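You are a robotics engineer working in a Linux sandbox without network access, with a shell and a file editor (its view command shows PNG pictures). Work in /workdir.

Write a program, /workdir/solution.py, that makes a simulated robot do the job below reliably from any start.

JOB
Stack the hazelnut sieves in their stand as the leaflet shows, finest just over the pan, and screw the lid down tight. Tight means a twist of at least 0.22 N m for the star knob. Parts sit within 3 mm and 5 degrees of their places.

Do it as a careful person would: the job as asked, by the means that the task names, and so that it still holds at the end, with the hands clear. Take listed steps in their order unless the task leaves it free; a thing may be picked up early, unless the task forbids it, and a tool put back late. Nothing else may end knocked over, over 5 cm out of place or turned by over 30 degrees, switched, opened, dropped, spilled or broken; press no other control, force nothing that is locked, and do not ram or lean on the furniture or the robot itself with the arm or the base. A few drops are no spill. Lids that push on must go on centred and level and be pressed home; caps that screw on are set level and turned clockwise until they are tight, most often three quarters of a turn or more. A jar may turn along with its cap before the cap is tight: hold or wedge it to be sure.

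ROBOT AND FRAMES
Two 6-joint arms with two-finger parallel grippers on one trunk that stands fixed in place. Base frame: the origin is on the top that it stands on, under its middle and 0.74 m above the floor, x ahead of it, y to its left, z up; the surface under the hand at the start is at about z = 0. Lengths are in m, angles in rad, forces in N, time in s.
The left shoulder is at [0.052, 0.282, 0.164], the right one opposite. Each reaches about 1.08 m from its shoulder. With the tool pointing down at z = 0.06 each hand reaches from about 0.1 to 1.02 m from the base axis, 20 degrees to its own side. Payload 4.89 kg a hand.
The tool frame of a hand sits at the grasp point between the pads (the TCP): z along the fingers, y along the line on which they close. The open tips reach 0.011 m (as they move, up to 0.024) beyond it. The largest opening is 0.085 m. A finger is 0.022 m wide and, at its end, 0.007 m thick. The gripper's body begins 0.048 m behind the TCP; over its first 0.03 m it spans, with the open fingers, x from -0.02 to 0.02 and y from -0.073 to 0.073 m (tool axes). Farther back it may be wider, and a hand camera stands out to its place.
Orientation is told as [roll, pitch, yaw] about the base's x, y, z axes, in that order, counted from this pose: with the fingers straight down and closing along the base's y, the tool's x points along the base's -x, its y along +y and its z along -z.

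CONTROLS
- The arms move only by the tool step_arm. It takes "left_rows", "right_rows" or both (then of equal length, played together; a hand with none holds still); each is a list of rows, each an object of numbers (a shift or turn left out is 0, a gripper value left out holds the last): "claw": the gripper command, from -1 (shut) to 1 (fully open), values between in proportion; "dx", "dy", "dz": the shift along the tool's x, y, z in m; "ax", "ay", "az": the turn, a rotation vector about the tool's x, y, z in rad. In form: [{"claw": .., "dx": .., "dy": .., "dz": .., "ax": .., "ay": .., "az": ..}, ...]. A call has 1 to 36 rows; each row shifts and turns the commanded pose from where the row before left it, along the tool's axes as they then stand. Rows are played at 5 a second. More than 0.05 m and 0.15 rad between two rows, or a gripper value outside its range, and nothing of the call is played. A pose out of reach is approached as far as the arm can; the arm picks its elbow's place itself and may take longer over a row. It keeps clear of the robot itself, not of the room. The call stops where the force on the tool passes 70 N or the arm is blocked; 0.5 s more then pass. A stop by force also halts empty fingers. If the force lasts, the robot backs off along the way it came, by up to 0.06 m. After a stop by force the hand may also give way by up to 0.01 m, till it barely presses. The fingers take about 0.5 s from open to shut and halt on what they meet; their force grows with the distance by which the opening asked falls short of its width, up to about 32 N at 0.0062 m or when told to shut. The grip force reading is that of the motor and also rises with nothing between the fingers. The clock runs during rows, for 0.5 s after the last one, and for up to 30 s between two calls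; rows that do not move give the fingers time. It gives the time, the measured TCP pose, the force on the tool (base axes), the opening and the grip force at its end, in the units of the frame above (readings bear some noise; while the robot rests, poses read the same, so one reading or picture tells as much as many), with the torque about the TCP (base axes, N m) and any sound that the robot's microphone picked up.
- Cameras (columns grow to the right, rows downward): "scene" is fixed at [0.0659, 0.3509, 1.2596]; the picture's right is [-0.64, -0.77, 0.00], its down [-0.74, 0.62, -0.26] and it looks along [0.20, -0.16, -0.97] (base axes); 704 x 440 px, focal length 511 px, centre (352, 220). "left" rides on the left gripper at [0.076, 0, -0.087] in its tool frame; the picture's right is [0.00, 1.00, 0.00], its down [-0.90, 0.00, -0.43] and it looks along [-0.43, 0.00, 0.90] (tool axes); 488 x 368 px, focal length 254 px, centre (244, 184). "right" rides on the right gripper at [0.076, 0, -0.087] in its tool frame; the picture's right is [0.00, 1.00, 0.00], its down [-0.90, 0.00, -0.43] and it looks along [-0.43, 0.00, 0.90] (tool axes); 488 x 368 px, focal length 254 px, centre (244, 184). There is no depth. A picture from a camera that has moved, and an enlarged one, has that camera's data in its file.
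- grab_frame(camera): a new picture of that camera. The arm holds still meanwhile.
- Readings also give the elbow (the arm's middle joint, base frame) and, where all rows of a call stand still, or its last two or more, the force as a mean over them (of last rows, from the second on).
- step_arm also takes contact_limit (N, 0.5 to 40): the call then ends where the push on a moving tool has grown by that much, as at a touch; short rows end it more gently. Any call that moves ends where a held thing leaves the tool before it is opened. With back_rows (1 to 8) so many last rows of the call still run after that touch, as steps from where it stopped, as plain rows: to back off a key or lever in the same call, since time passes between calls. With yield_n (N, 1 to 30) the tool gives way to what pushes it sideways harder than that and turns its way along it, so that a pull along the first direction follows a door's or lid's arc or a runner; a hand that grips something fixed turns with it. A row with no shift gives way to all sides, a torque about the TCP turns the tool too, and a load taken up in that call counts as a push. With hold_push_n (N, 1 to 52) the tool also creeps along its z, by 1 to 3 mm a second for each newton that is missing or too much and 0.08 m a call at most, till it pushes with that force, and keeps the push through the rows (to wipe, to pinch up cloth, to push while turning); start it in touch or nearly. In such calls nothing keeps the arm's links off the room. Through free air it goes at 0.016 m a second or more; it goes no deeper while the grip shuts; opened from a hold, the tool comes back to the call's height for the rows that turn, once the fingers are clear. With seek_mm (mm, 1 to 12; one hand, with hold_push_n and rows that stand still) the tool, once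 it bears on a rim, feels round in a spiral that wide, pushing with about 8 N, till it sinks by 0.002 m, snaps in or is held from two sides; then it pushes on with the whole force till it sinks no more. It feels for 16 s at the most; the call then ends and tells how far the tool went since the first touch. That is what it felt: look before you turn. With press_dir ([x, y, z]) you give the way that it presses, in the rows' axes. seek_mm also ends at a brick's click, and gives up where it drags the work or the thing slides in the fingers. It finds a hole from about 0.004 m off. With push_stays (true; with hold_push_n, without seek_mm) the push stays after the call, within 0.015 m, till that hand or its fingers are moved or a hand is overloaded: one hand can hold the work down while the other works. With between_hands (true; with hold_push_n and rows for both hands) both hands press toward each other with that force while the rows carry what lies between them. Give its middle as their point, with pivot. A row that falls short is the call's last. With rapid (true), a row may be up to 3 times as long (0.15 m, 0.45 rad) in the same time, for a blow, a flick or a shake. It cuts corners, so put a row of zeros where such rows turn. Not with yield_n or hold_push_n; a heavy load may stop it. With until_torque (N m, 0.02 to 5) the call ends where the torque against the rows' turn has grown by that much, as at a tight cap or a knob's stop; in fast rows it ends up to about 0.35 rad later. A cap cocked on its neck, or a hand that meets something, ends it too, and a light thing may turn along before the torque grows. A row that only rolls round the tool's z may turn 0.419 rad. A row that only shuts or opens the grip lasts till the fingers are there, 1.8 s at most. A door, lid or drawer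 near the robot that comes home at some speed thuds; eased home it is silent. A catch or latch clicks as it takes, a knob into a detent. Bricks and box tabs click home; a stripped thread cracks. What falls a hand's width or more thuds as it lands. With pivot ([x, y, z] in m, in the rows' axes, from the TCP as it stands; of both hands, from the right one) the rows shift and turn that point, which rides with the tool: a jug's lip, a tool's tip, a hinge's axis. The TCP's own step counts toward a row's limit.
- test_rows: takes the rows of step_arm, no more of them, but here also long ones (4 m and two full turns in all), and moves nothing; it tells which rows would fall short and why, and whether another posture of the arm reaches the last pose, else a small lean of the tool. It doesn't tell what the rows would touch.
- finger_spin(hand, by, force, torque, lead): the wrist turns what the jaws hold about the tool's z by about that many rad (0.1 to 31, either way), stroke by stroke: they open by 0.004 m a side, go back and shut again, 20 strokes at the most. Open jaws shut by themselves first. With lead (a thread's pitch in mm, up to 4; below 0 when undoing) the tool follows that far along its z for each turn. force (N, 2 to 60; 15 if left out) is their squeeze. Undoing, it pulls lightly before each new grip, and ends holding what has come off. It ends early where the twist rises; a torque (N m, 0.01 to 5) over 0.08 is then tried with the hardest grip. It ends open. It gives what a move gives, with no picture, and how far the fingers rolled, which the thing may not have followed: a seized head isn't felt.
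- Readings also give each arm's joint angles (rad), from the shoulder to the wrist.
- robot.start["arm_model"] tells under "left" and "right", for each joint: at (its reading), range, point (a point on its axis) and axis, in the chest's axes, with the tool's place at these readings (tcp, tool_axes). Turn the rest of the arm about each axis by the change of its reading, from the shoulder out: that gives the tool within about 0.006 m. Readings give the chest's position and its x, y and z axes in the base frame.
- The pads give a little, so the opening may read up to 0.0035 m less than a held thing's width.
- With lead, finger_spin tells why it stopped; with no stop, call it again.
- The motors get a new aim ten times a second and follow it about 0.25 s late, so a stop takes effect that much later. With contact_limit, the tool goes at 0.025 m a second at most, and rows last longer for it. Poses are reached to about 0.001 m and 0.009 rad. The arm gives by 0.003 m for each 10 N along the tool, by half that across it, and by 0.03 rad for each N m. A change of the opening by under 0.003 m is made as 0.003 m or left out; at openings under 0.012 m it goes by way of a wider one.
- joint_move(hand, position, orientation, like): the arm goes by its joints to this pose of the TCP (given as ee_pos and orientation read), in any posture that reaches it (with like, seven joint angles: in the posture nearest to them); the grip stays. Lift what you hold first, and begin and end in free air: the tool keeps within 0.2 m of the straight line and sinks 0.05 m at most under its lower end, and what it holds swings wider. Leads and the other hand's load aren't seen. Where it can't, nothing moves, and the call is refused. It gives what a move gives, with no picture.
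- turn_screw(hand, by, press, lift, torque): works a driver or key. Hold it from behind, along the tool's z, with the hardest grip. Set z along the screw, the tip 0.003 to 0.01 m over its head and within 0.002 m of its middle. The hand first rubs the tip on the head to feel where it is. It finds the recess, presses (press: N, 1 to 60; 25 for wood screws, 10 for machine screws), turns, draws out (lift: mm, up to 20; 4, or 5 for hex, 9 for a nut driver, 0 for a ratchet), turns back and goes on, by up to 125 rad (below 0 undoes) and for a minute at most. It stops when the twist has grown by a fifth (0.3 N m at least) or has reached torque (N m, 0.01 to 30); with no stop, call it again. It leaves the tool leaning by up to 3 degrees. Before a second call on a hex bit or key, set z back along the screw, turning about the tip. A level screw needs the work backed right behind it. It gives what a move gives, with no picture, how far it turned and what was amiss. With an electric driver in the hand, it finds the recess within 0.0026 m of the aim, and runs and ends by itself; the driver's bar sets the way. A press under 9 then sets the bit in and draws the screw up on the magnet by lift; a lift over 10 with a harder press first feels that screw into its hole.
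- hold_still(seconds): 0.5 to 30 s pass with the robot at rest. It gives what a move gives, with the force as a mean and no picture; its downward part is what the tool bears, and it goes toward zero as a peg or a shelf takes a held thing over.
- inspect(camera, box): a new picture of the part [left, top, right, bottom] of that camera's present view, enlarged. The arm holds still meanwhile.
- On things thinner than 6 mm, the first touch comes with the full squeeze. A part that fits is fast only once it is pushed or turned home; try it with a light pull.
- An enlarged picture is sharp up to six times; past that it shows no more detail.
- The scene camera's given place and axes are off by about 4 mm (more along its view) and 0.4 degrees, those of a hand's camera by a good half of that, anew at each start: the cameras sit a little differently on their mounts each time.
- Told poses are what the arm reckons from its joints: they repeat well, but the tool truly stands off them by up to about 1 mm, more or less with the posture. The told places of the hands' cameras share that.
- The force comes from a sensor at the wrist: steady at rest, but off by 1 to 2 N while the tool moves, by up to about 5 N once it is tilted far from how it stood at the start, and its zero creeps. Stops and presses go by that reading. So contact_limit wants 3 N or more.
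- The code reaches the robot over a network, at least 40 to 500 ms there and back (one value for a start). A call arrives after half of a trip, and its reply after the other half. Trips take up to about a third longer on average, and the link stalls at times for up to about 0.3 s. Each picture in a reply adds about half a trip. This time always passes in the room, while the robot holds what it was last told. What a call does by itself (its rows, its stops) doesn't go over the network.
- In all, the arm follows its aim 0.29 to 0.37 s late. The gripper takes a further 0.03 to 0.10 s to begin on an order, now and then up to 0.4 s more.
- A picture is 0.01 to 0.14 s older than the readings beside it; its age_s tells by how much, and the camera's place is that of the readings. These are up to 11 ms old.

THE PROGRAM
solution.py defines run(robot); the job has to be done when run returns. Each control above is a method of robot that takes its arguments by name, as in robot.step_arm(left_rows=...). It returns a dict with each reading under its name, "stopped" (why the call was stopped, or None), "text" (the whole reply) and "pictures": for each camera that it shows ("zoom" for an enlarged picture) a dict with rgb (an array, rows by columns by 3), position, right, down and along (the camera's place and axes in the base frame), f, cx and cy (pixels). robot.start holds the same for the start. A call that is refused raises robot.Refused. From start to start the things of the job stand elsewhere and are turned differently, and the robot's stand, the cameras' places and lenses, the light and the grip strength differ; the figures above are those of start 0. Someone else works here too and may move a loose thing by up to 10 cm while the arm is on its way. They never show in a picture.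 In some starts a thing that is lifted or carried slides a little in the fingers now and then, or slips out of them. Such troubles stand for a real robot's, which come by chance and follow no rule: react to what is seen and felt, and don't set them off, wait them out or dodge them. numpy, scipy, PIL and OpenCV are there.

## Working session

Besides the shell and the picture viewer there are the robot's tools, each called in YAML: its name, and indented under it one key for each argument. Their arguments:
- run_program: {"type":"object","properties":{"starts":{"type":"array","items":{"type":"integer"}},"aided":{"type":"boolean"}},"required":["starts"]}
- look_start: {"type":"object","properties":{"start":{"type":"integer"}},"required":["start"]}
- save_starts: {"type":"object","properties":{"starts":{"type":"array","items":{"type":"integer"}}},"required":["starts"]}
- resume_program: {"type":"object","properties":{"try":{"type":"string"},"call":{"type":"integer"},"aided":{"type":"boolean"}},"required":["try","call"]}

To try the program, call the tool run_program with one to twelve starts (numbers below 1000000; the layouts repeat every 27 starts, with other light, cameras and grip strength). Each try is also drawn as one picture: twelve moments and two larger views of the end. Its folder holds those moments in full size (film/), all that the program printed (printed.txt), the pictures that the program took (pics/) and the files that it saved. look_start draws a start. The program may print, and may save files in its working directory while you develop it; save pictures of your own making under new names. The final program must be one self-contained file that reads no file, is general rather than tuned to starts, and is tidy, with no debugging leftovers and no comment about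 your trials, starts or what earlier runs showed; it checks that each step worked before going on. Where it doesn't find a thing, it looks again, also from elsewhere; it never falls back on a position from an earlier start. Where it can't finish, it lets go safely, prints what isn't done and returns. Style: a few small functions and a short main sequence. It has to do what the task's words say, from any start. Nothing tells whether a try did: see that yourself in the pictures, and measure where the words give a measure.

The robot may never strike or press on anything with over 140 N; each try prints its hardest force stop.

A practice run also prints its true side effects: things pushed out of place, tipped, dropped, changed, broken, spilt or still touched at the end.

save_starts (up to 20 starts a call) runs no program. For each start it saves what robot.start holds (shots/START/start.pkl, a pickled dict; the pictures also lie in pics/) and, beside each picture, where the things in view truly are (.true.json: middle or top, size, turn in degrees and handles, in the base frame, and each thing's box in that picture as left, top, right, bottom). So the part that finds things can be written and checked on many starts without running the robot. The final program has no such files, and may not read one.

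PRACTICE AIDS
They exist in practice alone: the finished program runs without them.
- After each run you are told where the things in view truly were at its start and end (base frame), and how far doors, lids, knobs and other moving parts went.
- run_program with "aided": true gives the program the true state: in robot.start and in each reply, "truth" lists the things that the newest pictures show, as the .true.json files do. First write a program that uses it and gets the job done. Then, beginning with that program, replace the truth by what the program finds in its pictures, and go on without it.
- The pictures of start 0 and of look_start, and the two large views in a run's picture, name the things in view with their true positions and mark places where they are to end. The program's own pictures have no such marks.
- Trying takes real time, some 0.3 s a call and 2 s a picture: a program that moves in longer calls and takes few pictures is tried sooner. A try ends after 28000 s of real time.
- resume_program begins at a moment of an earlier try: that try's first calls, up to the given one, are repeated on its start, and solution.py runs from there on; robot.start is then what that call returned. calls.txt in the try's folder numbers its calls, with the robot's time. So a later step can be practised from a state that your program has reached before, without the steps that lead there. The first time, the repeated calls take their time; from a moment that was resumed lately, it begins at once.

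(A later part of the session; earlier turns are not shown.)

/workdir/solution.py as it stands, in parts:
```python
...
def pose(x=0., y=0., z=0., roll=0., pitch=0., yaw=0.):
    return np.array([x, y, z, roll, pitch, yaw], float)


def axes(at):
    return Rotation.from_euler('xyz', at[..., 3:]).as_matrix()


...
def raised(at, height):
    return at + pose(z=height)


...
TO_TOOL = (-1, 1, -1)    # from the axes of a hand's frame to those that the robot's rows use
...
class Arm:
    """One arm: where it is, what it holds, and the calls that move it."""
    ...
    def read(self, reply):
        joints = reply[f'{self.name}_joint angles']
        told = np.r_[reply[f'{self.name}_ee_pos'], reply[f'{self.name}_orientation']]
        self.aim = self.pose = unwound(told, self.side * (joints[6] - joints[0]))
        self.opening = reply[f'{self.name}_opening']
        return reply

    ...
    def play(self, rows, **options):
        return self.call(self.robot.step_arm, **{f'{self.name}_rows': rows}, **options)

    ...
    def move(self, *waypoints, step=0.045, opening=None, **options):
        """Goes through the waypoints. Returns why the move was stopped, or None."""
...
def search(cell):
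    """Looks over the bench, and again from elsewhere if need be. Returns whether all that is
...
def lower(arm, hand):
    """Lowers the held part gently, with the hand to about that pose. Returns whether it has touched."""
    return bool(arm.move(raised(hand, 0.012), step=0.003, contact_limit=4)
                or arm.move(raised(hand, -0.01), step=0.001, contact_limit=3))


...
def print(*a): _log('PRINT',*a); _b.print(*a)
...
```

```bash
cd /workdir; grep -n -B8 -A6 "PRINT Trouble with the pan" runs/036_start111/log.txt | cut -c1-200; echo; grep -n -B45 -A3 "does not go down" runs/036_start111/log.txt | cut -c1-220
```

```text
3-  72.2 calib right [ 0.0006 -0.0016  0.0013  0.0006  0.0045 -0.0081] [ 0.3801 -0.131  -0.0029]
4-  80.3 approach right [ 0.4453 -0.5113  0.036   0.      0.     -0.5236]
5-  80.3   fit#14 identify<identify pan q 0.85 [ 0.4172 -0.5639  0.      0.      0.      0.    ] d [ 1.2 -1.9  0.   0.   0.   0. ] op 0.0303
6-  80.3 identified pan [ 0.4172 -0.5639  0.      0.      0.      0.    ] tilt 0.00 0.2 s
7-  82.3 approach right [ 0.4465 -0.5133  0.036   0.      0.     -0.5236]
8-  86.0     right {'contact_limit': 8} -> [ 0.4468 -0.5127  0.0354  0.     -0.003  -0.523 ] op 0.0303 F [-0.1  0.5  0.1]   
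9-  86.0   fit#15 take<fetch pan q 0.02 [ 0.4172 -0.5639  0.      0.      0.      0.    ] d [-0.  0.  0.  0.  0.  0.] op 0.0303
10-  86.0   fit#15 take<fetch pan q 0.03 [ 0.4151 -0.5639  0.      0.      0.      0.    ] d [-2.1  0.1  0.   0.   0.   0. ] op 0.0303
11:  86.0 PRINT Trouble with the pan: it is not where it was.
12-  91.8     right {'contact_limit': 20} -> [ 0.4466 -0.5127  0.1055  0.     -0.003  -0.523 ] op 0.0405 F [ 0.3  0.  -0.4]   
13- 104.8 parts True {'red': [[0.648, -0.254, 0.0]], 'yellow': [[0.248, 0.278, 0.0]], 'green': [[0.352, -0.358, 0.0]], 'blue': [[0.168, -0.066, 0.0]], 'lid': [[0.488, 0.154, 0.0]], 'pan': [[0.34, -0.6
14- 112.8 approach right [ 0.3814 -0.5766  0.036   0.      0.     -0.7854]
15- 112.8   fit#20 identify<identify pan q 0.89 [ 0.3411 -0.6163  0.      0.      0.      0.    ] d [1.1 1.7 0.  0.  0.  0. ] op 0.0299
16- 112.8 identified pan [ 0.3411 -0.6163  0.      0.      0.      0.    ] tilt 0.00 0.2 s
17- 115.3 approach right [ 0.3825 -0.5749  0.036   0.      0.     -0.7854]

107- 306.4     right {'contact_limit': 8} -> [ 0.2184 -0.4327  0.0277  0.002   0.602  -0.06  ] op 0.0547 F [-0.6  0.3  2.1]   
108- 306.4   fit#68 take<fetch knob q 0.85 [ 0.211  -0.4332  0.      0.      0.     -0.0627] d [ 0.2 -0.4  0.   0.   0.   0. ] op 0.0547
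109- 307.8   fit#69 check_hold<take knob q 0.89 [ 0.2094 -0.4329 -0.     -0.0007  0.0779 -0.0634] d [-1.4 -0.2 -0.  -0.7 77.9 -0.7] op 0.0326
110- 309.2   fit#70 check_hold<fetch knob q 0.92 [ 0.2489 -0.4363  0.0577 -0.0036 -0.0005 -0.0679] d [-0.4 -0.9 -0.2 -3.6 -0.5 -5.2] op 0.0326
111- 313.4 approach right [ 0.3866 -0.0478  0.2415  0.0064  0.6015  0.5321]
112- 314.2   fit#71 check_hold<put knob q 0.83 [ 0.3791 -0.0539  0.2497 -0.0122  0.0531  0.4966] d [ -0.6  -1.8   0.4 -18.   56.  -26.8] op 0.0326
113- 317.6     right {'contact_limit': 4} -> [ 0.3861 -0.0475  0.2528  0.023   0.545   0.567 ] op 0.0326 F [-0.8 -0.6  1.5]   
114- 319.4     right {'contact_limit': 3} -> [ 0.3855 -0.0482  0.2497  0.021   0.545   0.567 ] op 0.0326 F [ 0.  -1.1  0.7] stopped in row 6 (right hand): the force on the tool changed  
115- 321.7     right {'hold_push_n': 6, 'press_dir': [-0.52, -0.02, 0.85]} -> [ 0.3855 -0.0484  0.2458  0.018   0.546   0.566 ] op 0.0326 F [ 2.  -3.1  2.8]   
116- 321.7   fit#72 check_hold<put knob q 0.88 [ 0.3803 -0.0533  0.218  -0.0067 -0.0374  0.5205] d [ -0.1  -1.6   0.4 -20.6  17.5 -32.8] op 0.0326
117- 322.8   fit#73 check_hold<put knob q 0.86 [ 0.3786 -0.0534  0.2481  0.0058  0.0754  0.5233] d [ -1.3  -2.5   0.5 -20.3  98.1 -29.5] op 0.0326
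118- 326.2     right {'contact_limit': 4} -> [ 0.3859 -0.0476  0.2526  0.023   0.504   0.567 ] op 0.0326 F [-0.5 -0.5  1.6]   
119- 327.6     right {'contact_limit': 3} -> [ 0.3856 -0.0482  0.2511  0.023   0.504   0.567 ] op 0.0326 F [-0.9 -1.   1.3] stopped in row 4 (right hand): the force on the tool changed  
120- 329.9     right {'hold_push_n': 6, 'press_dir': [-0.48, -0.02, 0.88]} -> [ 0.3864 -0.0477  0.2501  0.021   0.504   0.567 ] op 0.0316 F [-0.4 -0.7  3.2]   
121- 329.9   fit#74 check_hold<put knob q 0.93 [ 0.381  -0.0501  0.2217  0.0798 -0.049   0.665 ] d [ -1.2   0.2   0.   62.7  47.8 112.5] op 0.0316
122- 331.2   fit#75 check_hold<put knob q 0.87 [ 0.3825 -0.0527  0.2474 -0.011  -0.0413  0.5072] d [-0.5  0.4 -0.  59.3 19.3 94.4] op 0.0316
123- 334.6     right {'contact_limit': 4} -> [ 0.3877 -0.0485  0.2527 -0.068   0.578   0.386 ] op 0.0316 F [-0.8 -0.3  1.7]   
124- 336.1     right {'contact_limit': 3} -> [ 0.3878 -0.0483  0.2506 -0.068   0.578   0.386 ] op 0.0316 F [-0.2  0.1  1.9] stopped in row 5 (right hand): the force on the tool changed  
125- 338.3     right {'hold_push_n': 6, 'press_dir': [-0.55, 0.06, 0.84]} -> [ 0.3878 -0.0474  0.2496 -0.063   0.578   0.387 ] op 0.0316 F [-0.9  3.8  5.4]   
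126- 338.3   fit#76 check_hold<put knob q 0.92 [ 0.3811 -0.0521  0.2218  0.0215  0.0371  0.5356] d [ -1.2   0.    0.2  75.9  59.3 115.6] op 0.0316
127- 339.4   fit#77 check_hold<put knob q 0.92 [ 0.3796 -0.0534  0.2472 -0.0097 -0.0312  0.5175] d [ -0.5   0.8   0.4  68.3  29.  108.7] op 0.0316
128- 343.1     right {'contact_limit': 4} -> [ 0.3844 -0.0494  0.252  -0.089   0.571   0.361 ] op 0.0316 F [-0.6 -0.3  1.5]   
129- 344.5     right {'contact_limit': 3} -> [ 0.3845 -0.0493  0.2515 -0.087   0.571   0.361 ] op 0.0316 F [-0.9  0.   2.4] stopped in row 4 (right hand): the force on the tool changed  
130- 346.7     right {'hold_push_n': 6, 'press_dir': [-0.54, 0.07, 0.84]} -> [ 0.3847 -0.0493  0.2515 -0.089   0.571   0.361 ] op 0.0316 F [-1.1 -0.4  5.1]   
131- 346.7   fit#78 check_hold<put knob q 0.96 [ 0.3778 -0.0542  0.2237 -0.0026  0.0478  0.5208] d [ -1.7   0.2   0.1  73.9  76.1 112. ] op 0.0316
132- 347.9   fit#79 check_hold<put knob q 0.93 [ 0.3813 -0.051   0.2472 -0.0042 -0.0438  0.5104] d [ -0.9   0.6   0.   62.4  33.  102.4] op 0.0316
133- 351.3     right {'contact_limit': 4} -> [ 0.3864 -0.047   0.2529 -0.075   0.566   0.38  ] op 0.0316 F [-0.8 -0.3  1.7]   
134- 353.1     right {'contact_limit': 3} -> [ 0.3867 -0.0468  0.2495 -0.075   0.564   0.38  ] op 0.0316 F [0.4 0.3 0.9] stopped in row 6 (right hand): the force on the tool changed  
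135- 355.3     right {'hold_push_n': 6, 'press_dir': [-0.53, 0.06, 0.84]} -> [ 0.3869 -0.0468  0.2445 -0.075   0.566   0.381 ] op 0.0316 F [-0.5 -0.1  1.8]   
136- 355.3   fit#80 check_hold<put knob q 0.90 [ 0.3809 -0.0512  0.2167  0.0045 -0.01    0.5272] d [ -0.9   0.4   0.2  69.4  23.9 106.3] op 0.0316
137- 356.6   fit#81 check_hold<put knob q 0.86 [ 0.3787 -0.0545  0.2488  0.0053  0.0397  0.5319] d [ -1.3   0.2   0.1  73.2  63.4 110.8] op 0.0316
138- 360.1     right {'contact_limit': 4} -> [ 0.3853 -0.0501  0.2538 -0.08    0.541   0.368 ] op 0.0316 F [-0.6 -0.3  1.7]   
139- 361.6     right {'contact_limit': 3} -> [ 0.3851 -0.0502  0.2515 -0.08    0.543   0.368 ] op 0.0316 F [-0.7 -0.2  2.4] stopped in row 5 (right hand): the force on the tool changed  
140- 363.8     right {'hold_push_n': 6, 'press_dir': [-0.52, 0.07, 0.85]} -> [ 0.3852 -0.05    0.2515 -0.08    0.543   0.368 ] op 0.0316 F [-0.8 -0.2  5. ]   
141- 363.8   fit#82 check_hold<put knob q 0.90 [ 0.3797 -0.0541  0.2234  0.0106 -0.0217  0.5391] d [ -1.    0.6   0.   80.7  34.9 128.3] op 0.0316
142- 365.0   fit#83 check_hold<put knob q 0.89 [ 0.3794 -0.0519  0.2471 -0.0141 -0.0077  0.5016] d [ -0.5   0.7   0.3  68.9  32.3 105.9] op 0.0316
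143- 368.4     right {'contact_limit': 4} -> [ 0.3852 -0.0474  0.253  -0.077   0.571   0.37  ] op 0.0316 F [-0.7 -0.6  1.9]   
144- 369.9     right {'contact_limit': 3} -> [ 0.3851 -0.0473  0.2512 -0.077   0.571   0.37  ] op 0.0316 F [-0.6 -0.2  2.3] stopped in row 5 (right hand): the force on the tool changed  
145- 372.1     right {'hold_push_n': 6, 'press_dir': [-0.54, 0.06, 0.84]} -> [ 0.3852 -0.0472  0.2512 -0.079   0.571   0.37  ] op 0.0316 F [-1.2 -0.7  4.8]   
146- 372.1   fit#84 check_hold<put knob q 0.94 [ 0.3789 -0.0514  0.2232  0.0079 -0.0013  0.5276] d [ -1.    0.7  -0.1  76.   27.4 115.5] op 0.0316
147- 373.4   fit#85 check_hold<put knob q 0.86 [ 0.3806 -0.0553  0.2477 -0.0011  0.0393  0.5258] d [ -1.5   0.1   0.1  74.6  69.6 113.6] op 0.0316
148- 376.8     right {'contact_limit': 4} -> [ 0.3875 -0.0498  0.2531 -0.077   0.53    0.366 ] op 0.0316 F [-0.3 -0.2  1.5]   
149- 378.3     right {'contact_limit': 3} -> [ 0.3875 -0.0497  0.2515 -0.077   0.53    0.366 ] op 0.0316 F [-0.2 -0.1  1.8] stopped in row 5 (right hand): the force on the tool changed  
150- 380.5     right {'hold_push_n': 6, 'press_dir': [-0.51, 0.07, 0.86]} -> [ 0.3877 -0.0496  0.2515 -0.076   0.532   0.369 ] op 0.0316 F [-1.1 -0.7  7.2]   
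151- 380.5   fit#86 check_hold<put knob q 0.94 [ 0.3826 -0.0536  0.2234  0.0042 -0.0474  0.5248] d [ -0.8   0.4   0.1  71.3  20.4 115.3] op 0.0316
152: 380.5 PRINT Trouble with the knob: it does not go down on its seat.
153- 384.5     right {'contact_limit': 20} -> [ 0.3867 -0.0492  0.2989 -0.077   0.531   0.367 ] op 0.0316 F [-0.6 -0.3  0.9]   
154- 393.1     right {'contact_limit': 4} -> [ 0.2187 -0.4333  0.0387 -0.004   0.595  -0.065 ] op 0.0316 F [-0.6  0.   1.9]   
155- 396.2     right {'contact_limit': 3} -> [ 0.2181 -0.4337  0.0285 -0.004   0.595  -0.065 ] op 0.0316 F [-0.9  0.2  2.1] stopped in row 13 (right hand): the force on the tool change  
```

```bash
cd /workdir; cat > dev/t44.py <<'E'
import re,glob,sys,numpy as np
num=lambda s:np.array([float(x) for x in re.findall(r'-?\d+\.?\d*(?:e-?\d+)?',s)])
Z=dict(pan=.03,red=.062,yellow=.094,green=.126,blue=.158,lid=.19,knob=.2135)
for d in [g for a in sys.argv[1:] for g in sorted(glob.glob('runs/'+a+'*'))]:
    L=open(d+'/log.txt').read().split('\n'); out=[]; last=None
    for i,l in enumerate(L):
        m=re.search(r'check_hold<put (\w+) q (\S+) \[(.*?)\]',l)
        if not m or not ('hold_push' in L[i-1] or 'contact_limit' in L[i-1]): continue
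        v=num(m[3]); n=m[1]; h=v[2]-Z[n]+(.017 if n=='knob' else .06)*np.hypot(v[3],v[4])
        hp=num(re.search(r'-> \[(.*?)\]',L[i-1])[1]); F=num(re.search(r'F \[(.*?)\]',L[i-1])[1])
        out.append(('%s%s '%(n[:2],'(%.1f)'%np.hypot(hp[3],hp[4]) if n=='knob' else '') if last is None else '')+'%.1f'%(h*1000)+('/%.0fN'%F[2] if n=='knob' else '')); last=n
        if 'in_place' in L[i+1] or 'PRINT' in L[i+1]: last=None; out.append('|')
    print(d[5:],' '.join(out))
E
python3 dev/t44.py 036 03[0-5] 029; grep -l seek runs/*/solution.py | tr '\n' ' '
```

```text
036_start110 pa -0.7 | re -0.6 | ye -1.3 | gr 0.3 | bl -0.1 | li 0.1 | kn(0.0) -0.1/5N | kn(0.4) 1.0/2N |
036_start111 pa -0.6 | re -1.0 | ye 0.5 | gr -0.2 | bl -0.8 | li 0.5 | kn(0.5) 5.1/3N 9.8/3N 9.0/5N 11.0/5N 3.4/2N 10.3/5N 9.8/5N 10.7/7N | kn(0.6) 5.4/2N 0.5/6N | kn(0.6) 8.0/6N 9.2/6N -0.3/5N |
036_start112 pa -1.0 | re -1.8 | ye -0.2 | gr -0.3 | bl -0.1 | li -0.2 | kn(0.0) 0.4/8N | kn(0.0) 0.1/6N |
036_start115 pa -0.6 | re -0.5 | ye 0.6 | gr -0.6 | bl -0.0 | li 0.6 | kn(0.0) 0.5/6N | kn(0.0) 0.1/5N |
036_start120 pa -0.5 | re -0.6 | ye 0.5 | gr 0.2 | bl -0.0 | li 0.6 | kn(0.4) -0.1/5N |
036_start124 pa -1.3 | re 0.2 | ye -0.1 | gr 1.1 | bl 0.1 | li 0.3 | kn(0.0) -0.3/8N |
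036_start128 pa 6.0 3.4 -1.0 | re -0.3 | ye -0.1 | gr -0.5 | bl -1.2 | li 0.6 | kn(0.0) 8.8/6N 7.9/4N -0.7/6N | kn(0.5) 11.6/6N -0.3/6N |
036_start130 pa -0.4 | re -0.1 | ye 0.8 | gr -0.0 | bl 0.7 | li 0.4 | kn(0.4) 4.4/2N 7.5/7N 7.8/5N 9.1/6N 9.5/6N 9.6/5N 9.5/6N 0.1/6N | kn(0.0) 1.2/8N |
036_start134 pa 0.0 | re 0.6 | ye 0.3 | gr 0.1 | bl -0.0 | li 0.8 | kn(0.0) 2.6/2N | kn(0.2) 1.2/0N |
036_start67 pa -0.7 | re -1.1 | ye -1.4 | gr -0.7 | bl -0.4 | li -0.0 | kn(0.0) 4.9/1N 0.1/5N | kn(0.4) -0.7/7N |
036_start87 pa -1.4 | re -0.5 | ye -0.2 | gr -0.7 | bl -0.7 | li 0.0 | kn(0.8) 8.0/7N 10.7/8N -0.2/7N | kn(0.2) 0.9/6N |
036_start90 pa 0.3 -1.9 | re -0.7 | ye 0.4 | gr -3.2 | bl -1.4 | li 0.2 | kn(0.6) 1.1/5N | kn(0.0) -0.5/4N |
runs/015_start1/solution.py runs/016_start1/solution.py Traceback (most recent call last):
  File "/workdir/dev/t44.py", line 5, in <module>
    L=open(d+'/log.txt').read().split('\n'); out=[]; last=None
      ~~~~^^^^^^^^^^^^^^
FileNotFoundError: [Errno 2] No such file or directory: 'runs/030_start67/log.txt'
```

```bash
cd /workdir; grep -n -B6 -A10 seek runs/016_start1/solution.py | head -80; for r in 015 016; do head -c 3000 runs/${r}_start1/printed.txt; grep -n "seek" runs/${r}_start1/calls.txt | cut -c1-300; done; cat dev/r_lib.py; cat dev/b.sh
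```

```text
71-        if R.last['right_opening']>0.01: break
72-    P=[S[0]+0.001,S[1]+0.078]
73-    R.go(*P,0.29,0.0); R.go(z=0.265); c=R.pic(); R.zoom(c,P+[0.25],50); tell()
74-    R.go(z=0.235,step=0.003,contact_limit=4); tell()
75-    R.last=robot.step_arm(right_rows=[{'dz':0.}]*8,hold_push_n=5); R.show('push'); R.c=R.meas(); tell()
76-    if R.c[2]>0.245:
77:        R.last=robot.step_arm(right_rows=[{'dz':0.}]*8,hold_push_n=5,seek_mm=3); R.show('seek'); R.c=R.meas(); tell()
78-    spin(12.6); spin(9.4,0.12)
79-    for y,z,tq in ((-0.078,0.2377,0.12),(0.078,0.236,0.35),(-0.078,0.236,0.35),(0.078,0.236,0.35),(-0.078,0.236,0.35)):
80-        R.go(z=0.275); R.go(S[0],S[1]+y,yaw=0); R.go(z=z,contact_limit=5)
81-        spin(12,tq)
82-    R.go(z=0.3)
r push |t 230.4 [0.3795, -0.108, 0.2414] [0.0, 0.005, 0.004] F [-3.51, -1.48, 4.3] T [0.05, 0.06, 0.04] op 0.034 42.4 
    [([0.38, -0.03, 0.209], -90.0, 0), ([0.38, -0.108, 0.223], 180.0, 0)]
r spin |t 284.8 [0.3801, -0.1084, 0.2391] [0.009, -0.002, -0.02] F [0.23, -0.03, 0.26] T [0.02, 0.0, 0.02] op 0.0497 0.1 
    >> fingers rolled: 12.601
    >> strokes: 6
    [([0.38, -0.03, 0.209], -90.0, 0), ([0.38, -0.108, 0.221], 179.0, 0)]
r spin |t 318.0 [0.3806, -0.1081, 0.2377] [0.007, 0.0, -0.033] F [-0.04, -0.2, -0.06] T [0.01, -0.03, 0.02] op 0.0508 0.1 
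    >> fingers rolled: 6.301
    >> strokes: 4
    [([0.38, -0.03, 0.209], -90.0, 0), ([0.38, -0.108, 0.22], 178.0, 0)]
r go [ 0.3806 -0.1081  0.3    -0.033 ] |t 320.2 [0.3808, -0.1091, 0.3005] [0.009, -0.002, -0.033] F [0.4, -0.2, -0.1] T [0.03, 0.02, 0.02] op 0.0508 0.1 
r go [ 0.219  -0.006   0.3     1.4312] |t 323.4 [0.2187, -0.0069, 0.3002] [-0.002, -0.004, 1.429] F [0.4, -0.2, 0.0] T [0.02, 0.02, 0.03] op 0.0556 0.1 
r go [ 0.2189 -0.0063  0.07    1.4305] |t 325.5 [0.2185, -0.0059, 0.0707] [0.003, -0.002, 1.436] F [0.1, 0.0, 0.5] T [0.01, -0.03, 0.01] op 0.0556 0.1 
r go [ 0.2188 -0.0062  0.028   1.4322] |t 328.1 [0.2177, -0.0065, 0.029] [0.003, -0.002, 1.436] F [0.3, 0.4, 0.1] T [-0.06, -0.01, 0.04] op 0.0556 0.0 
r claw -1 |t 329.6 [0.2176, -0.0065, 0.0289] [0.003, -0.002, 1.436] F [0.41, 0.41, 0.22] T [-0.08, -0.01, 0.04] op 0.0 34.0 
r go [ 0.2188 -0.0062  0.3     1.4322] |t 332.7 [0.2185, -0.0062, 0.3009] [0.003, -0.003, 1.436] F [0.1, 0.0, -0.1] T [-0.02, -0.02, 0.01] op 0.0 33.9 
r go [ 0.219  -0.006   0.3     1.4312] |t 334.5 [0.2186, -0.0061, 0.3009] [0.003, -0.002, 1.436] F [0.3, 0.4, 0.0] T [-0.07, 0.0, 0.01] op 0.0556 0.1 
r go [ 0.2189 -0.006   0.07    1.4326] |t 336.6 [0.2182, -0.0071, 0.0697] [-0.002, 0.002, 1.436] F [0.5, 0.5, 0.9] T [-0.07, 0.04, 0.02] op 0.0556 0.2 
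r go [ 0.2187 -0.0064  0.028   1.4336] |t 339.2 [0.2191, -0.0064, 0.0281] [-0.002, 0.0, 1.436] F [0.1, 0.5, 0.3] T [-0.08, -0.04, 0.03] op 0.0556 0.1 
r claw -1 |t 340.7 [0.219, -0.0065, 0.028] [-0.002, 0.0, 1.436] F [0.14, 0.36, 0.4] T [-0.04, -0.03, 0.02] op 0.0 33.9 
r go [ 0.2187 -0.0064  0.3     1.4336] |t 343.9 [0.219, -0.0066, 0.3001] [-0.002, 0.0, 1.436] F [0.3, -0.3, -0.1] T [0.02, 0.01, 0.01] op 0.0 34.1 
r go [ 0.219  -0.006   0.3     1.4312] |t 345.0 [0.2187, -0.0057, 0.3002] [-0.002, 0.0, 1.429] F [0.2, 0.0, 0.2] T [-0.03, 0.0, 0.0] op 0.0551 0.0 
r go [ 0.2189 -0.0059  0.07    1.4305] |t 347.1 [0.2188, -0.0063, 0.0704] [-0.002, 0.002, 1.429] F [0.3, -0.1, 0.3] T [-0.01, -0.01, 0.01] op 0.0551 0.1 
r go [ 0.2189 -0.006   0.028   1.4301] |t 349.6 [0.2191, -0.0064, 0.0281] [-0.002, 0.0, 1.429] F [0.4, 0.2, 0.3] T [-0.04, 0.03, 0.02] op 0.0551 0.1 
r claw -1 |t 351.1 [0.2191, -0.0064, 0.028] [-0.002, 0.0, 1.429] F [0.49, 0.24, 0.23] T [-0.03, 0.03, 0.02] op 0.0 34.5 
r go [ 0.2189 -0.006   0.3     1.4301] |t 354.3 [0.219, -0.0061, 0.3004] [-0.002, 0.0, 1.429] F [0.4, -0.2, -0.2] T [0.0, 0.01, 0.01] op r go [ 0.381   0.0494  0.3    -0.002 ] |t 390.1 [0.3809, 0.0496, 0.2996] [0.002, 0.002, -0.002] F [-0.2, 0.1, -0.1] T [-0.03, -0.07, 0.02] op 0.0 34.3 
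r go [ 0.225  -0.089   0.3     1.4835] |t 393.2 [0.2247, -0.0892, 0.2993] [-0.007, 0.0, 1.485] F [0.1, 0.2, 0.0] T [-0.04, -0.02, 0.02] op 0.0551 0.0 
r go [ 0.2249 -0.0891  0.07    1.484 ] |t 395.3 [0.2244, -0.0891, 0.07] [-0.005, 0.002, 1.487] F [-0.2, 0.0, -0.1] T [-0.02, -0.05, 0.04] op 0.0551 0.1 
r go [ 0.2248 -0.0891  0.028   1.4849] |t 397.9 [0.2246, -0.0894, 0.0279] [0.004, 0.003, 1.487] F [0.0, 0.1, 0.1] T [-0.03, -0.04, 0.03] op 0.0551 0.1 
r claw -1 |t 399.9 [0.2246, -0.0894, 0.0279] [0.002, 0.003, 1.487] F [-0.04, 0.12, 0.37] T [-0.03, -0.05, 0.03] op 0.0324 43.0 
r go [ 0.2248 -0.0891  0.3     1.4849] |t 403.1 [0.2247, -0.089, 0.2999] [0.004, 0.003, 1.487] F [0.0, 0.2, -0.4] T [-0.04, -0.05, 0.01] op 0.0324 43.1 
r go [0.3807 0.0485 0.29   0.    ] |t 406.3 [0.381, 0.0491, 0.2894] [-0.002, 0.0, -0.002] F [-0.2, 0.2, -0.2] T [-0.06, -0.08, 0.02] op 0.0324 42.8 
r go [ 0.3808  0.0487  0.265  -0.0006] |t 407.4 [0.3812, 0.0479, 0.2648] [-0.002, 0.002, -0.002] F [0.2, 0.1, 0.0] T [-0.03, -0.02, 0.01] op 0.0324 42.3 
    [([0.38, -0.03, 0.209], -90.0, 0), ([0.38, -0.108, 0.22], 178.0, 0), ([0.382, 0.048, 0.247], -62.0, 0)]
r go [ 0.3809  0.0484  0.235  -0.001 ] |t 410.4 [0.3808, 0.0484, 0.2504] [-0.002, 0.002, -0.002] F [-0.3, 0.1, 0.4] T [-0.05, -0.05, 0.02] op 0.0324 42.5 stopped in row 7 (right hand): the force on the tool changed by as much as was asked; the commanded pose now lies on the row's line, as far along as the tool got
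    [([0.38, -0.03, 0.209], -90.0, 0), ([0.38, -0.108, 0.22], 178.0, 0), ([0.382, 0.048, 0.233], -62.0, 0)]
r push |t 413.2 [0.3804, 0.0484, 0.25] [-0.002, 0.002, -0.002] F [-1.25, -0.52, 4.08] T [-0.02, -0.01, 0.04] op 0.0324 42.7 
    [([0.38, -0.03, 0.209], -90.0, 0), ([0.38, -0.108, 0.22], 178.0, 0), ([0.381, 0.048, 0.232], -62.0, 0)]
r seek |t 418.0 [0.3794, 0.0478, 0.2406] [0.0, -0.006, -0.002] F [-1.79, -0.33, 3.97] T [-0.05, 0.01, 0.0] op 0.0316 38.9 stopped in row 8 (right hand): it sank and bears again, or is held from two sides; the commanded pose is now the measured one
    >> the right tool went since the first touch: [-0.0013, -0.0004, -0.0093]
    [([0.38, -0.03, 0.209], -90.0, 0), ([0.38, -0.108, 0.22], 178.0, 0), ([0.38, 0.048, 0.223], -67.0, 0)]
r spin |t 472.0 [0.3798, 0.048, 0.2382] [-0.011, -0.009, -0.023] F [0.2, 0.14, -0.2] T [-0.04, 0.01, 0.02] op 0.0473 0.0 
    >> fingers rolled: 12.601
    >> strokes: 6
    [([0.38, -0.03, 0.209], -90.0, 0), ([0.38, -0.108, 0.22], 178.0, 0), ([0.38, 0.048, 0.221], -68.0, 0)]
r spin |t 515.7 [0.3798, 0.0484, 0.2368] [-0.025, -0.014, 0.0] F [0.25, -0.1, 0.1] T [0.03, -0.04, 0.02] op 0.0473 0.0 
    >> fingers rolled: 9.407
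    >> strokes: 5
    [([0.38, -0.03, 0.209], -90.0, 0), ([0.38, -0.108, 0.22], 178.0, 0), ([0.38, 0.048, 0.219], 113.0, 0)]
r go [0.3798 0.0484 0.275  0.    ] |t 517.6 [0.3796, 0.0483import numpy as np
_f=open('log.txt','w')
def P(*a): print(*a,file=_f,flush=True)
def show(tag,r,h='left',truth=True):
    P(tag,r['time'],r[h+'_ee_pos'],r[h+'_orientation'],'F',r[h+'_contact_force'],r.get(h+'_mean force'),'T',r[h+'_ft_torque'],r[h+'_opening'],(r['stopped'] or '')[:80],[l for l in r['text'].split('\n') if 'heard' in l])
    if truth: P('      ',' | '.join('%s %s y%d t%d'%(t['name'].replace('sieve','').strip(),t['centre'],t['yaw'],t['tilt']) for t in r.get('truth') or [] if 'sieve' in t['name'] and abs(t['centre'][2]-.019)>.002))
cd /workdir; cat src/*.py dev/log.py > solution.py; python3 -m py_compile solution.py && echo built
```

```bash
cd /workdir; sed -n '/identified knob/,/END/p' runs/036_start130/log.txt | grep -v "contact_limit': 4" | cut -c1-200 | head -50; sed -n '/identified knob/,/END/p' runs/036_start128/log.txt | grep -v "contact_limit': 4" | cut -c1-200 | head -45; grep calib runs/036_start1{28,30,11}/log.txt
```

```text
 277.6 identified knob [ 0.0979 -0.1437  0.      0.      0.     -0.3113] tilt 0.00 14.2 s
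 295.6 approach left [ 0.1017 -0.1404  0.0285  0.     -0.4    -2.4057]
 299.3     left {'contact_limit': 8} -> [ 0.1017 -0.1401  0.0282  0.     -0.396  -2.407 ] op 0.0554 F [-0.1  0.5 -0.5]   
 299.3   fit#62 take<fetch knob q 0.84 [ 0.0973 -0.144   0.      0.      0.     -0.3113] d [-0.6 -0.2  0.   0.   0.   0. ] op 0.0554
 301.3   fit#63 check_hold<take knob q 0.82 [ 0.0973 -0.1458 -0.0006 -0.0029 -0.0046 -0.3242] d [ -0.6  -2.1  -0.6  -2.9  -4.6 -12.9] op 0.0338
 302.9   fit#64 check_hold<fetch knob q 0.86 [ 0.1175 -0.1274  0.064   0.0025 -0.0026 -0.3136] d [-0.6 -1.7  0.3  0.8 -1.6 -2.3] op 0.0338
 309.0 approach left [ 0.3725  0.2474  0.2414 -0.0011 -0.3995  0.0059]
 309.9   fit#65 check_hold<put knob q 0.87 [ 0.3783  0.2455  0.2489  0.0045 -0.0069  2.097 ] d [ 1.1 -1.5  0.5  5.4 -5.3 -4.4] op 0.0338
 315.5     left {'contact_limit': 3} -> [ 0.373   0.2497  0.2501 -0.005  -0.409   0.009 ] op 0.0338 F [-1.2  0.1  1.1] stopped in row 7 (left hand): the force on the tool changed   
 317.8     left {'hold_push_n': 6, 'press_dir': [0.4, 0.0, 0.92]} -> [ 0.3735  0.2491  0.2468 -0.001  -0.403   0.005 ] op 0.0338 F [-0.9 -2.   1.6]   
 317.8   fit#66 check_hold<put knob q 0.79 [ 0.3796  0.2482  0.2177  0.0055 -0.007   2.0904] d [  0.8  -1.1  -0.3   9.3 -10.3  -9.9] op 0.0338
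 319.1   fit#67 check_hold<put knob q 0.90 [ 0.3793  0.2486  0.2482 -0.0052  0.0097  2.1094] d [ 1.1 -1.2  0.4  1.9 -1.9 -1.5] op 0.0338
 324.6     left {'contact_limit': 3} -> [ 0.3728  0.2493  0.2504  0.002  -0.402   0.005 ] op 0.0338 F [-1.4 -0.7  0.8] stopped in row 6 (left hand): the force on the tool changed   
 326.9     left {'hold_push_n': 6, 'press_dir': [0.39, -0.0, 0.92]} -> [ 0.3732  0.2492  0.2496 -0.003  -0.41    0.007 ] op 0.0338 F [ 2.1 -3.3  7.4]   
 326.9   fit#68 check_hold<put knob q 0.87 [ 0.3811  0.2482  0.2207 -0.0147  0.0047  2.0876] d [  2.4  -1.1  -0.1  -5.7  -3.7 -13.9] op 0.0338
 328.3   fit#69 check_hold<put knob q 0.91 [ 0.3798  0.2481  0.246   0.0162 -0.0019  2.1196] d [ 1.7 -1.4 -0.3  7.1  0.2  9.1] op 0.0338
 333.4     left {'contact_limit': 3} -> [ 0.3742  0.2497  0.2506  0.005  -0.397  -0.005 ] op 0.0338 F [-2.3 -0.5  0.9] stopped in row 4 (left hand): the force on the tool changed   
 335.7     left {'hold_push_n': 6, 'press_dir': [0.39, -0.0, 0.92]} -> [ 0.3738  0.2494  0.2498  0.     -0.401  -0.003 ] op 0.0338 F [-2.4 -3.9  4.9]   
 335.7   fit#70 check_hold<put knob q 0.83 [ 0.3811  0.2482  0.2213 -0.0029 -0.0002  2.0889] d [ 2.  -1.3  0.3 -0.3 -1.7 -3.7] op 0.0338
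 337.1   fit#71 check_hold<put knob q 0.89 [ 0.377   0.2493  0.2456  0.004  -0.0057  2.0937] d [ 1.6 -1.3  0.2  5.7 -6.7 -7. ] op 0.0338
 342.3     left {'contact_limit': 3} -> [ 0.3705  0.2492  0.2511  0.     -0.41    0.014 ] op 0.0338 F [-2.3  0.   1.3] stopped in row 5 (left hand): the force on the tool changed   
 344.6     left {'hold_push_n': 6, 'press_dir': [0.4, -0.0, 0.92]} -> [ 0.3705  0.2492  0.251   0.     -0.412   0.014 ] op 0.0338 F [-2.3  0.   5.9]   
 344.6   fit#72 check_hold<put knob q 0.83 [ 0.3782  0.2484  0.2224 -0.0128  0.003   2.1009] d [ 2.  -1.   0.2 -0.7 -4.  -8.7] op 0.0338
 346.0   fit#73 check_hold<put knob q 0.85 [ 0.3797  0.2501  0.2468  0.0117 -0.0087  2.0914] d [ 1.  -1.6  0.4  6.4 -7.8 -8.5] op 0.0338
 351.1     left {'contact_limit': 3} -> [ 0.3744  0.2516  0.2512 -0.011  -0.401   0.018 ] op 0.0338 F [-1.6 -0.1  0.9] stopped in row 4 (left hand): the force on the tool changed   
 353.4     left {'hold_push_n': 6, 'press_dir': [0.39, 0.01, 0.92]} -> [ 0.3744  0.2516  0.2512 -0.01   -0.405   0.018 ] op 0.0338 F [-2.1  0.   5.6]   
 353.4   fit#74 check_hold<put knob q 0.84 [0.3811 0.2502 0.2229 0.0001 0.0074 2.1033] d [ 1.3 -1.4  0.5  1.6 -4.1 -6.5] op 0.0338
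 354.7   fit#75 check_hold<put knob q 0.93 [ 0.3783  0.2471  0.2456 -0.0012 -0.0023  2.0896] d [  1.5  -1.3   0.4   2.2  -6.4 -10.3] op 0.0338
 359.7     left {'contact_limit': 3} -> [ 0.3714  0.2472  0.2511 -0.002  -0.403   0.014 ] op 0.0338 F [-1.8 -0.1  1.2] stopped in row 4 (left hand): the force on the tool changed   
 362.1     left {'hold_push_n': 6, 'press_dir': [0.39, 0.0, 0.92]} -> [ 0.3714  0.2472  0.2511  0.     -0.407   0.014 ] op 0.0338 F [-2.4 -0.3  5.4]   
 362.1   fit#76 check_hold<put knob q 0.85 [ 0.3789  0.2461  0.2229 -0.0086  0.0038  2.1073] d [ 2.  -1.4  0.6 -0.8 -0.7 -2.3] op 0.0338
 363.4   fit#77 check_hold<put knob q 0.85 [ 0.3773  0.25    0.2454  0.0093 -0.0026  2.1037] d [ 1.2 -1.6  0.6  5.3 -1.4  3.4] op 0.0338
 368.3     left {'contact_limit': 3} -> [ 0.3721  0.2518  0.2511  0.     -0.401  -0.002 ] op 0.0338 F [-1.9 -0.2  1.1] stopped in row 3 (left hand): the force on the tool changed   
 370.6     left {'hold_push_n': 6, 'press_dir': [0.39, -0.0, 0.92]} -> [ 0.3721  0.2518  0.2511 -0.002  -0.405  -0.002 ] op 0.0338 F [-2.2  0.1  5.7]   
 370.6   fit#78 check_hold<put knob q 0.84 [ 0.379   0.2501  0.2229 -0.0028  0.0057  2.0969] d [ 1.5 -1.8  0.6  2.4  0.6  4. ] op 0.0338
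 371.9   fit#79 check_hold<put knob q 0.87 [ 0.3799  0.2472  0.2452  0.0067 -0.0115  2.0931] d [ 1.4 -1.5  0.6  6.5 -3.9 -0.3] op 0.0338
 378.5     left {'contact_limit': 3} -> [ 0.3737  0.2487  0.2418  0.     -0.403   0.007 ] op 0.0338 F [-1.9 -0.1  1.3] stopped in row 12 (left hand): the force on the tool changed  
 380.8     left {'hold_push_n': 6, 'press_dir': [0.39, -0.0, 0.92]} -> [ 0.3736  0.2486  0.2418  0.003  -0.407   0.005 ] op 0.0338 F [-2.6 -1.   5.7]   
 380.8   fit#80 check_hold<put knob q 0.75 [ 0.3797  0.2473  0.2134  0.0055 -0.0113  2.092 ] d [  0.6  -1.6   0.4  14.7 -13.4  -9.9] op 0.0338
 383.9   fit#81 in_place<bring knob q 0.89 [0.3794 0.2475 0.2137 0.0001 0.0001 0.0058] d [-0.  -0.8  0.2  0.1  0.1  1.4] op 0.0547
 388.2 approach left [ 0.252  0.086  0.028  0.     0.    -0.   ]
 388.2   fit#82 identify<identify knob q 0.86 [ 0.254   0.0883  0.      0.      0.     -0.1713] d [   2.     2.3    0.     0.     0.  -171.3] op 0.0547
 388.2 identified knob [ 0.254   0.0883  0.      0.      0.     -0.1713] tilt 0.00 0.2 s
 390.3 approach left [ 0.254   0.0883  0.028   0.      0.     -0.1713]
 393.9     left {'contact_limit': 8} -> [ 0.2537  0.0874  0.0274  0.      0.005  -0.168 ] op 0.0547 F [ 0.2 -0.4  0.3]   
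 393.9   fit#83 take<fetch knob q 0.73 [ 0.2539  0.0881  0.      0.      0.     -0.1713] d [-0.1 -0.2  0.   0.   0.   0. ] op 0.0547
 395.9   fit#84 check_hold<take knob q 0.85 [ 0.2531  0.0866  0.0014 -0.0001 -0.0108 -0.3296] d [  -1.    -1.6    1.4   -0.1  -10.8 -158.4] op 0.0317
 397.5   fit#85 check_hold<fetch knob q 0.95 [ 0.2534  0.0874  0.0716  0.0001  0.0248 -0.3016] d [  -0.8   -1.5   -0.4    0.1   24.8 -130.3] op 0.0317
 400.9 approach left [ 0.3802  0.0933  0.2412 -0.0012 -0.0246 -0.6544]
 401.9   fit#86 check_hold<put knob q 0.96 [ 0.3802  0.0922  0.2496 -0.0012  0.0024 -0.7927] d [  -1.1   -0.9   -0.5    3.9   28.4 -144.4] op 0.0317
 370.5 identified knob [ 0.5495 -0.0906  0.      0.      0.     -0.4491] tilt 0.00 0.2 s
 374.5 approach right [ 0.5495 -0.0906  0.028   0.      0.      0.5981]
 378.4     right {'contact_limit': 8} -> [ 0.5485 -0.0901  0.0272 -0.002  -0.002   0.597 ] op 0.0548 F [0.7 0.4 1.4]   
 378.4   fit#66 take<fetch knob q 0.78 [ 0.5495 -0.0906  0.      0.      0.     -0.4491] d [-0.  0.  0.  0.  0.  0.] op 0.0548
 381.3   fit#67 check_hold<take knob q 0.73 [ 0.5498 -0.0903 -0.0006  0.0001 -0.0001 -0.4472] d [ 0.3  0.4 -0.6  0.1 -0.1  2. ] op 0.0340
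 383.6   fit#68 check_hold<fetch knob q 0.84 [ 0.55   -0.0903  0.0694  0.0079 -0.0046 -0.4546] d [ 0.6  0.7 -0.1  7.9 -4.6 -5.5] op 0.0340
 389.0 approach right [ 0.3788  0.1476  0.2411 -0.002   0.0071  0.7955]
 390.3   fit#69 check_hold<put knob q 0.80 [ 0.3796  0.1472  0.2486 -0.0056  0.0021 -0.247 ] d [ 0.5  0.6  0.1  0.9 -0.5  1.2] op 0.0340
 397.2     right {'contact_limit': 3} -> [ 0.3784  0.1472  0.2504  0.002  -0.001   0.791 ] op 0.0340 F [1.4 0.4 1.8] stopped in row 5 (right hand): the force on the tool changed  
 399.9     right {'hold_push_n': 6, 'press_dir': [0.0, -0.0, 1.0]} -> [ 0.3784  0.1472  0.2504  0.     -0.003   0.789 ] op 0.0340 F [0.9 0.  5.7]   
 399.9   fit#70 check_hold<put knob q 0.78 [ 0.38    0.1476  0.2223  0.0019  0.0012 -0.252 ] d [ 0.6  0.8  0.  -0.  -0.   5.1] op 0.0340
 402.0   fit#71 check_hold<put knob q 0.90 [ 0.3799  0.1479  0.2456  0.0052  0.0016 -0.2625] d [ 0.5  1.   0.   4.  -2.3 -7.4] op 0.0340
 408.8     right {'contact_limit': 3} -> [ 0.3789  0.1475  0.2504 -0.004   0.007   0.797 ] op 0.0340 F [1.  0.7 1. ] stopped in row 5 (right hand): the force on the tool changed  
 411.5     right {'hold_push_n': 6, 'press_dir': [-0.01, 0.0, 1.0]} -> [ 0.3797  0.1477  0.2493 -0.004   0.002   0.798 ] op 0.0340 F [2.3 1.2 4.3]   
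 411.5   fit#72 check_hold<put knob q 0.77 [ 0.3809  0.1477  0.2213 -0.0043  0.0002 -0.2594] d [  0.3   0.6   0.1   0.1  -0.1 -11.3] op 0.0340
 413.7   fit#73 check_hold<put knob q 0.82 [ 0.3808  0.1477  0.2459 -0.0027 -0.0008 -0.2501] d [ 0.3  0.5 -0.1  1.8 -1.1 -2. ] op 0.0340
 422.0     right {'contact_limit': 3} -> [0.3807 0.1476 0.2406 0.     0.     0.789 ] op 0.0340 F [2.1 1.3 1.7] stopped in row 13 (right hand): the force on the tool change  
 424.7     right {'hold_push_n': 6, 'press_dir': [0.0, -0.0, 1.0]} -> [ 0.3807  0.1476  0.2406  0.     -0.002   0.791 ] op 0.0340 F [3.7 2.  5.5]   
 424.7   fit#74 check_hold<put knob q 0.78 [ 0.3818  0.1474  0.2128  0.0016  0.0014 -0.2541] d [ 0.2  0.2  0.3  0.6 -0.4  1.1] op 0.0340
 428.9   fit#75 in_place<bring knob q 0.84 [ 0.3814  0.1477  0.2135  0.0001  0.0033 -0.253 ] d [   1.3   -0.1   -0.     0.1    3.3 -258.7] op 0.0556
 435.8 approach right [ 0.2273 -0.358   0.028   0.      0.6     0.    ]
 435.8   fit#76 identify<identify knob q 0.92 [ 0.2189 -0.3594  0.      0.      0.     -0.1763] d [  -1.1   -1.4    0.     0.     0.  -176.3] op 0.0556
 435.8 identified knob [ 0.2189 -0.3594  0.      0.      0.     -0.1763] tilt 0.00 0.2 s
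 440.1 approach right [ 0.2237 -0.3538  0.028  -0.      0.6     0.8709]
 444.1     right {'contact_limit': 8} -> [ 0.2236 -0.3541  0.0272 -0.003   0.604   0.871 ] op 0.0556 F [ 1.9  0.1 -0.2]   
 444.1   fit#77 take<fetch knob q 0.77 [ 0.2186 -0.3595  0.      0.      0.     -0.1763] d [-0.3 -0.   0.   0.   0.   0. ] op 0.0556
 446.5   fit#78 check_hold<take knob q 0.83 [ 0.2188 -0.3611  0.     -0.0646  0.0436 -0.169 ] d [ -0.1  -1.6   0.  -64.6  43.6   7.3] op 0.0328
 448.8   fit#79 check_hold<fetch knob q 0.93 [ 0.2442 -0.3301  0.0577 -0.0043  0.0315 -0.1374] d [ 0.3 -1.2 -0.4 -6.2 38.3 44.6] op 0.0328
 454.2 approach right [ 0.3852 -0.0022  0.2413 -0.0309  0.5763  0.7322]
 455.4   fit#80 check_hold<put knob q 0.79 [ 0.3793 -0.01    0.2488 -0.1226  0.0393 -0.3016] d [  -1.    -2.8   -0.7 -133.8   77.6   -2.3] op 0.0328
 462.6     right {'contact_limit': 3} -> [ 0.384  -0.004   0.2514  0.003   0.445   0.794 ] op 0.0328 F [0.8 0.  0.5] stopped in row 6 (right hand): the force on the tool changed  
 465.2     right {'hold_push_n': 6, 'press_dir': [-0.43, -0.0, 0.9]} -> [ 0.3839 -0.0043  0.2509  0.005   0.45    0.796 ] op 0.0328 F [-1.8 -2.1  5.8]   
 465.2   fit#81 check_hold<put knob q 0.80 [ 0.3824 -0.0074  0.2229  0.1154 -0.0583 -0.2493] d [  0.7  -1.2  -0.1 -17.3  16.   12.5] op 0.0328
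 467.5   fit#82 check_hold<put knob q 0.70 [ 0.381  -0.0066  0.2474  0.0188 -0.0197 -0.2699] d [-0.  -0.1 -0.2 -0.  -0.3 -0.4] op 0.0328
 476.1     right {'contact_limit': 3} -> [ 0.3865 -0.0024  0.2408  0.007   0.604   0.796 ] op 0.0324 F [ 1.6 -0.1  0.6] stopped in row 14 (right hand): the force on the tool change  
 478.8     right {'hold_push_n': 6, 'press_dir': [-0.57, -0.01, 0.82]} -> [ 0.3866 -0.0024  0.2407  0.01    0.605   0.796 ] op 0.0324 F [ 1.4 -0.5  6.1]   
 478.8   fit#83 check_hold<put knob q 0.83 [ 0.3817 -0.0084  0.2129  0.0037  0.0151 -0.2453] d [ 0.4 -1.1 -0.6  3.8  9.3 14.5] op 0.0324
 483.0   fit#84 in_place<bring knob q 0.73 [ 0.3815 -0.0083  0.2163  0.0002  0.0003 -0.2276] d [   0.5   -0.1    2.8    0.2    0.3 -233.3] op 0.0552
 546.0     right {'hand': 'right', 'by': 15.0, 'force': 15, 'torque': 0.35, 'lead': 1.25} -> [ 0.3812  0.1479  0.238  -0.007   0.     -1.578 ] op 0.0504 F [0.8 0.2 1.3]   14.992
 607.8     right {'hand': 'right', 'by': 15.0, 'force': 15, 'torque': 0.35, 'lead': 1.25} -> [ 0.3809 -0.0082  0.2403 -0.009  -0.005  -1.78  ] op 0.0476 F [ 1.  -0.1  1.7]   14.992
 669.2     right {'hand': 'right', 'by': 15.0, 'force': 15, 'torque': 0.35, 'lead': 1.25} -> [ 0.3811  0.1475  0.2377  0.003  -0.013  -1.578 ] op 0.0500 F [1.  0.4 1.9]   14.992
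 731.5     right {'hand': 'right', 'by': 15.0, 'force': 15, 'torque': 0.35, 'lead': 1.25} -> [ 0.3806 -0.0085  0.235  -0.003  -0.004  -1.79  ] op 0.0472 F [1.3 0.3 1.2]   14.992
 756.4     right {'hand': 'right', 'by': 3.0, 'force': 15, 'torque': 0.35, 'lead': 1.25} -> [ 0.3803  0.1475  0.2347  0.007  -0.002  -0.052 ] op 0.0488 F [1.2 0.  1.4]   3.002
 779.0     right {'hand': 'right', 'by': 3.0, 'force': 15, 'torque': 0.35, 'lead': 1.25} -> [ 0.381  -0.0084  0.235   0.003   0.005  -0.26  ] op 0.0484 F [0.5 0.1 1.1]   3.002
 801.9     right {'hand': 'right', 'by': 3.0, 'force': 15, 'torque': 0.35, 'lead': 1.25} -> [ 0.3808  0.1477  0.2352  0.005   0.003  -0.058 ] op 0.0504 F [ 1.4 -0.4  1.1]   3.002
runs/036_start128/log.txt:  49.8 calib left [ 0.0008  0.0004  0.0004 -0.0009  0.0011  0.0004] [0.3797 0.0694 0.0041]
runs/036_start128/log.txt:  87.3 calib right [ 0.0003  0.0003 -0.0009 -0.0043 -0.0023  0.0063] [0.3805 0.0698 0.0057]
runs/036_start130/log.txt:  40.3 calib left [-0.0003 -0.0011 -0.0023 -0.0005 -0.005   0.0031] [0.3797 0.1703 0.0044]
runs/036_start130/log.txt:  73.6 calib right [-0.0005 -0.0024 -0.0013 -0.0043 -0.0015  0.0039] [0.3803 0.1701 0.0065]
runs/036_start111/log.txt:  41.1 calib left [-0.0028 -0.0027 -0.002  -0.0003  0.0029  0.005 ] [ 0.3802 -0.1309  0.0066]
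runs/036_start111/log.txt:  72.2 calib right [ 0.0006 -0.0016  0.0013  0.0006  0.0045 -0.0081] [ 0.3801 -0.131  -0.0029]
```

```bash
cd /workdir; grep -n "31[79]\.\|321\.7" runs/036_start111/calls.txt | cut -c1-160; grep -n "315\.5\|317\.8" runs/036_start130/calls.txt | cut -c1-160;  grep -n "397\.2\|462\.6" runs/036_start128/calls.txt | cut -c1-160
cat > dev/main_seek.py <<'E'
_f=open('log.txt','w')
def P(*a): print(*a,file=_f,flush=True)
np.set_printoptions(precision=4,suppress=True,linewidth=200)
def run(robot):
    name=max(('left','right'),key=lambda n:robot.start[n+'_gripper_force'])
    arm=Arm.__new__(Arm); arm.robot,arm.name,arm.side,arm.load=robot,name,1 if name=='left' else -1,None; arm.read(robot.start)
    base=arm.pose.copy(); P('base',base)
    def seek(tag):
        down=-axes(arm.pose)[2]*TO_TOOL; t0=arm.pose.copy()
        r=arm.play([{'dz':0.}]*8,hold_push_n=6,seek_mm=3,press_dir=down.tolist())
        P(tag,'touch',(t0-base)[:3]*1000,'end',(arm.pose-base)[:3]*1000,r['time'],'F',r[name+'_contact_force'],'op',arm.opening,(r['stopped'] or '')[:110])
    seek('first'); seek('again')
    centre=arm.pose.copy(); centre[2]=base[2]; centre[3:]=base[3:]
    for o in ((0,0),(1.5,0),(-1.5,0),(0,1.5),(0,-1.5),(2.5,0),(-2.5,0),(0,2.5),(0,-2.5),(2.5,2.5),(-2.5,-2.5)):
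        arm.move(raised(arm.pose,base[2]+.012-arm.pose[2]),step=.005)
        g=centre+pose(o[0]/1000,o[1]/1000); arm.move(raised(g,.008))
        lower(arm,raised(g,-.009)); seek(o)
    r=robot.grab_frame(camera=name); P([(t['name'],t['centre'],t['tilt']) for t in r['truth'] if 'knob' in t['name'] or 'sieve' in t['name']])
E
cat src/[0-7]*.py dev/main_seek.py > solution.py
```

```text
235:235 317.6 s step_arm
236:236 319.4 s step_arm
237:237 321.7 s step_arm
238:238 321.7 s grab_frame
202:202 315.5 s step_arm
203:203 317.8 s step_arm
220:220 397.2 s step_arm
257:257 462.6 s step_arm
```

resume_program:
  try: "036_start111"
  call: 236
  aided: true

```text
start 111: the program ran to its end; ended at 466 s after 58 calls; force stops 0; side effects: sv knob0 is still touched; picture: runs/037_start111/film.png
truly, at the start (base frame, m): sieve pan middle [0.417, -0.563, 0.02], turned -7.0 degrees; red sieve middle [0.651, -0.251, 0.02], turned 111.0 degrees; yellow sieve middle [0.242, 0.288, 0.02], turned -94.0 degrees; green sieve middle [0.351, -0.361, 0.02], turned -69.0 degrees; blue sieve middle [0.166, -0.07, 0.02], turned 12.0 degrees; sieve lid middle [0.489, 0.149, 0.019], turned -83.0 degrees; star knob middle [0.21, -0.432, 0.01], turned 55.0 degrees; star knob middle [0.166, -0.53, 0.01], turned -38.0 degrees; leaflet middle [0.695, 0.199, 0.133], turned -94.0 degrees
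truly, at the end (base frame, m): sieve pan middle [0.38, -0.13, 0.05], turned 120.0 degrees; red sieve middle [0.379, -0.13, 0.082], turned 156.0 degrees; yellow sieve middle [0.38, -0.131, 0.114], turned 162.0 degrees; green sieve middle [0.38, -0.131, 0.146], turned -143.0 degrees; blue sieve middle [0.38, -0.131, 0.178], turned 11.0 degrees; sieve lid middle [0.38, -0.131, 0.209], turned -90.0 degrees; star knob middle [0.38, -0.052, 0.223], turned 99.0 degrees; star knob middle [0.166, -0.53, 0.01], turned -38.0 degrees; leaflet middle [0.695, 0.199, 0.133], turned -94.0 degrees
```

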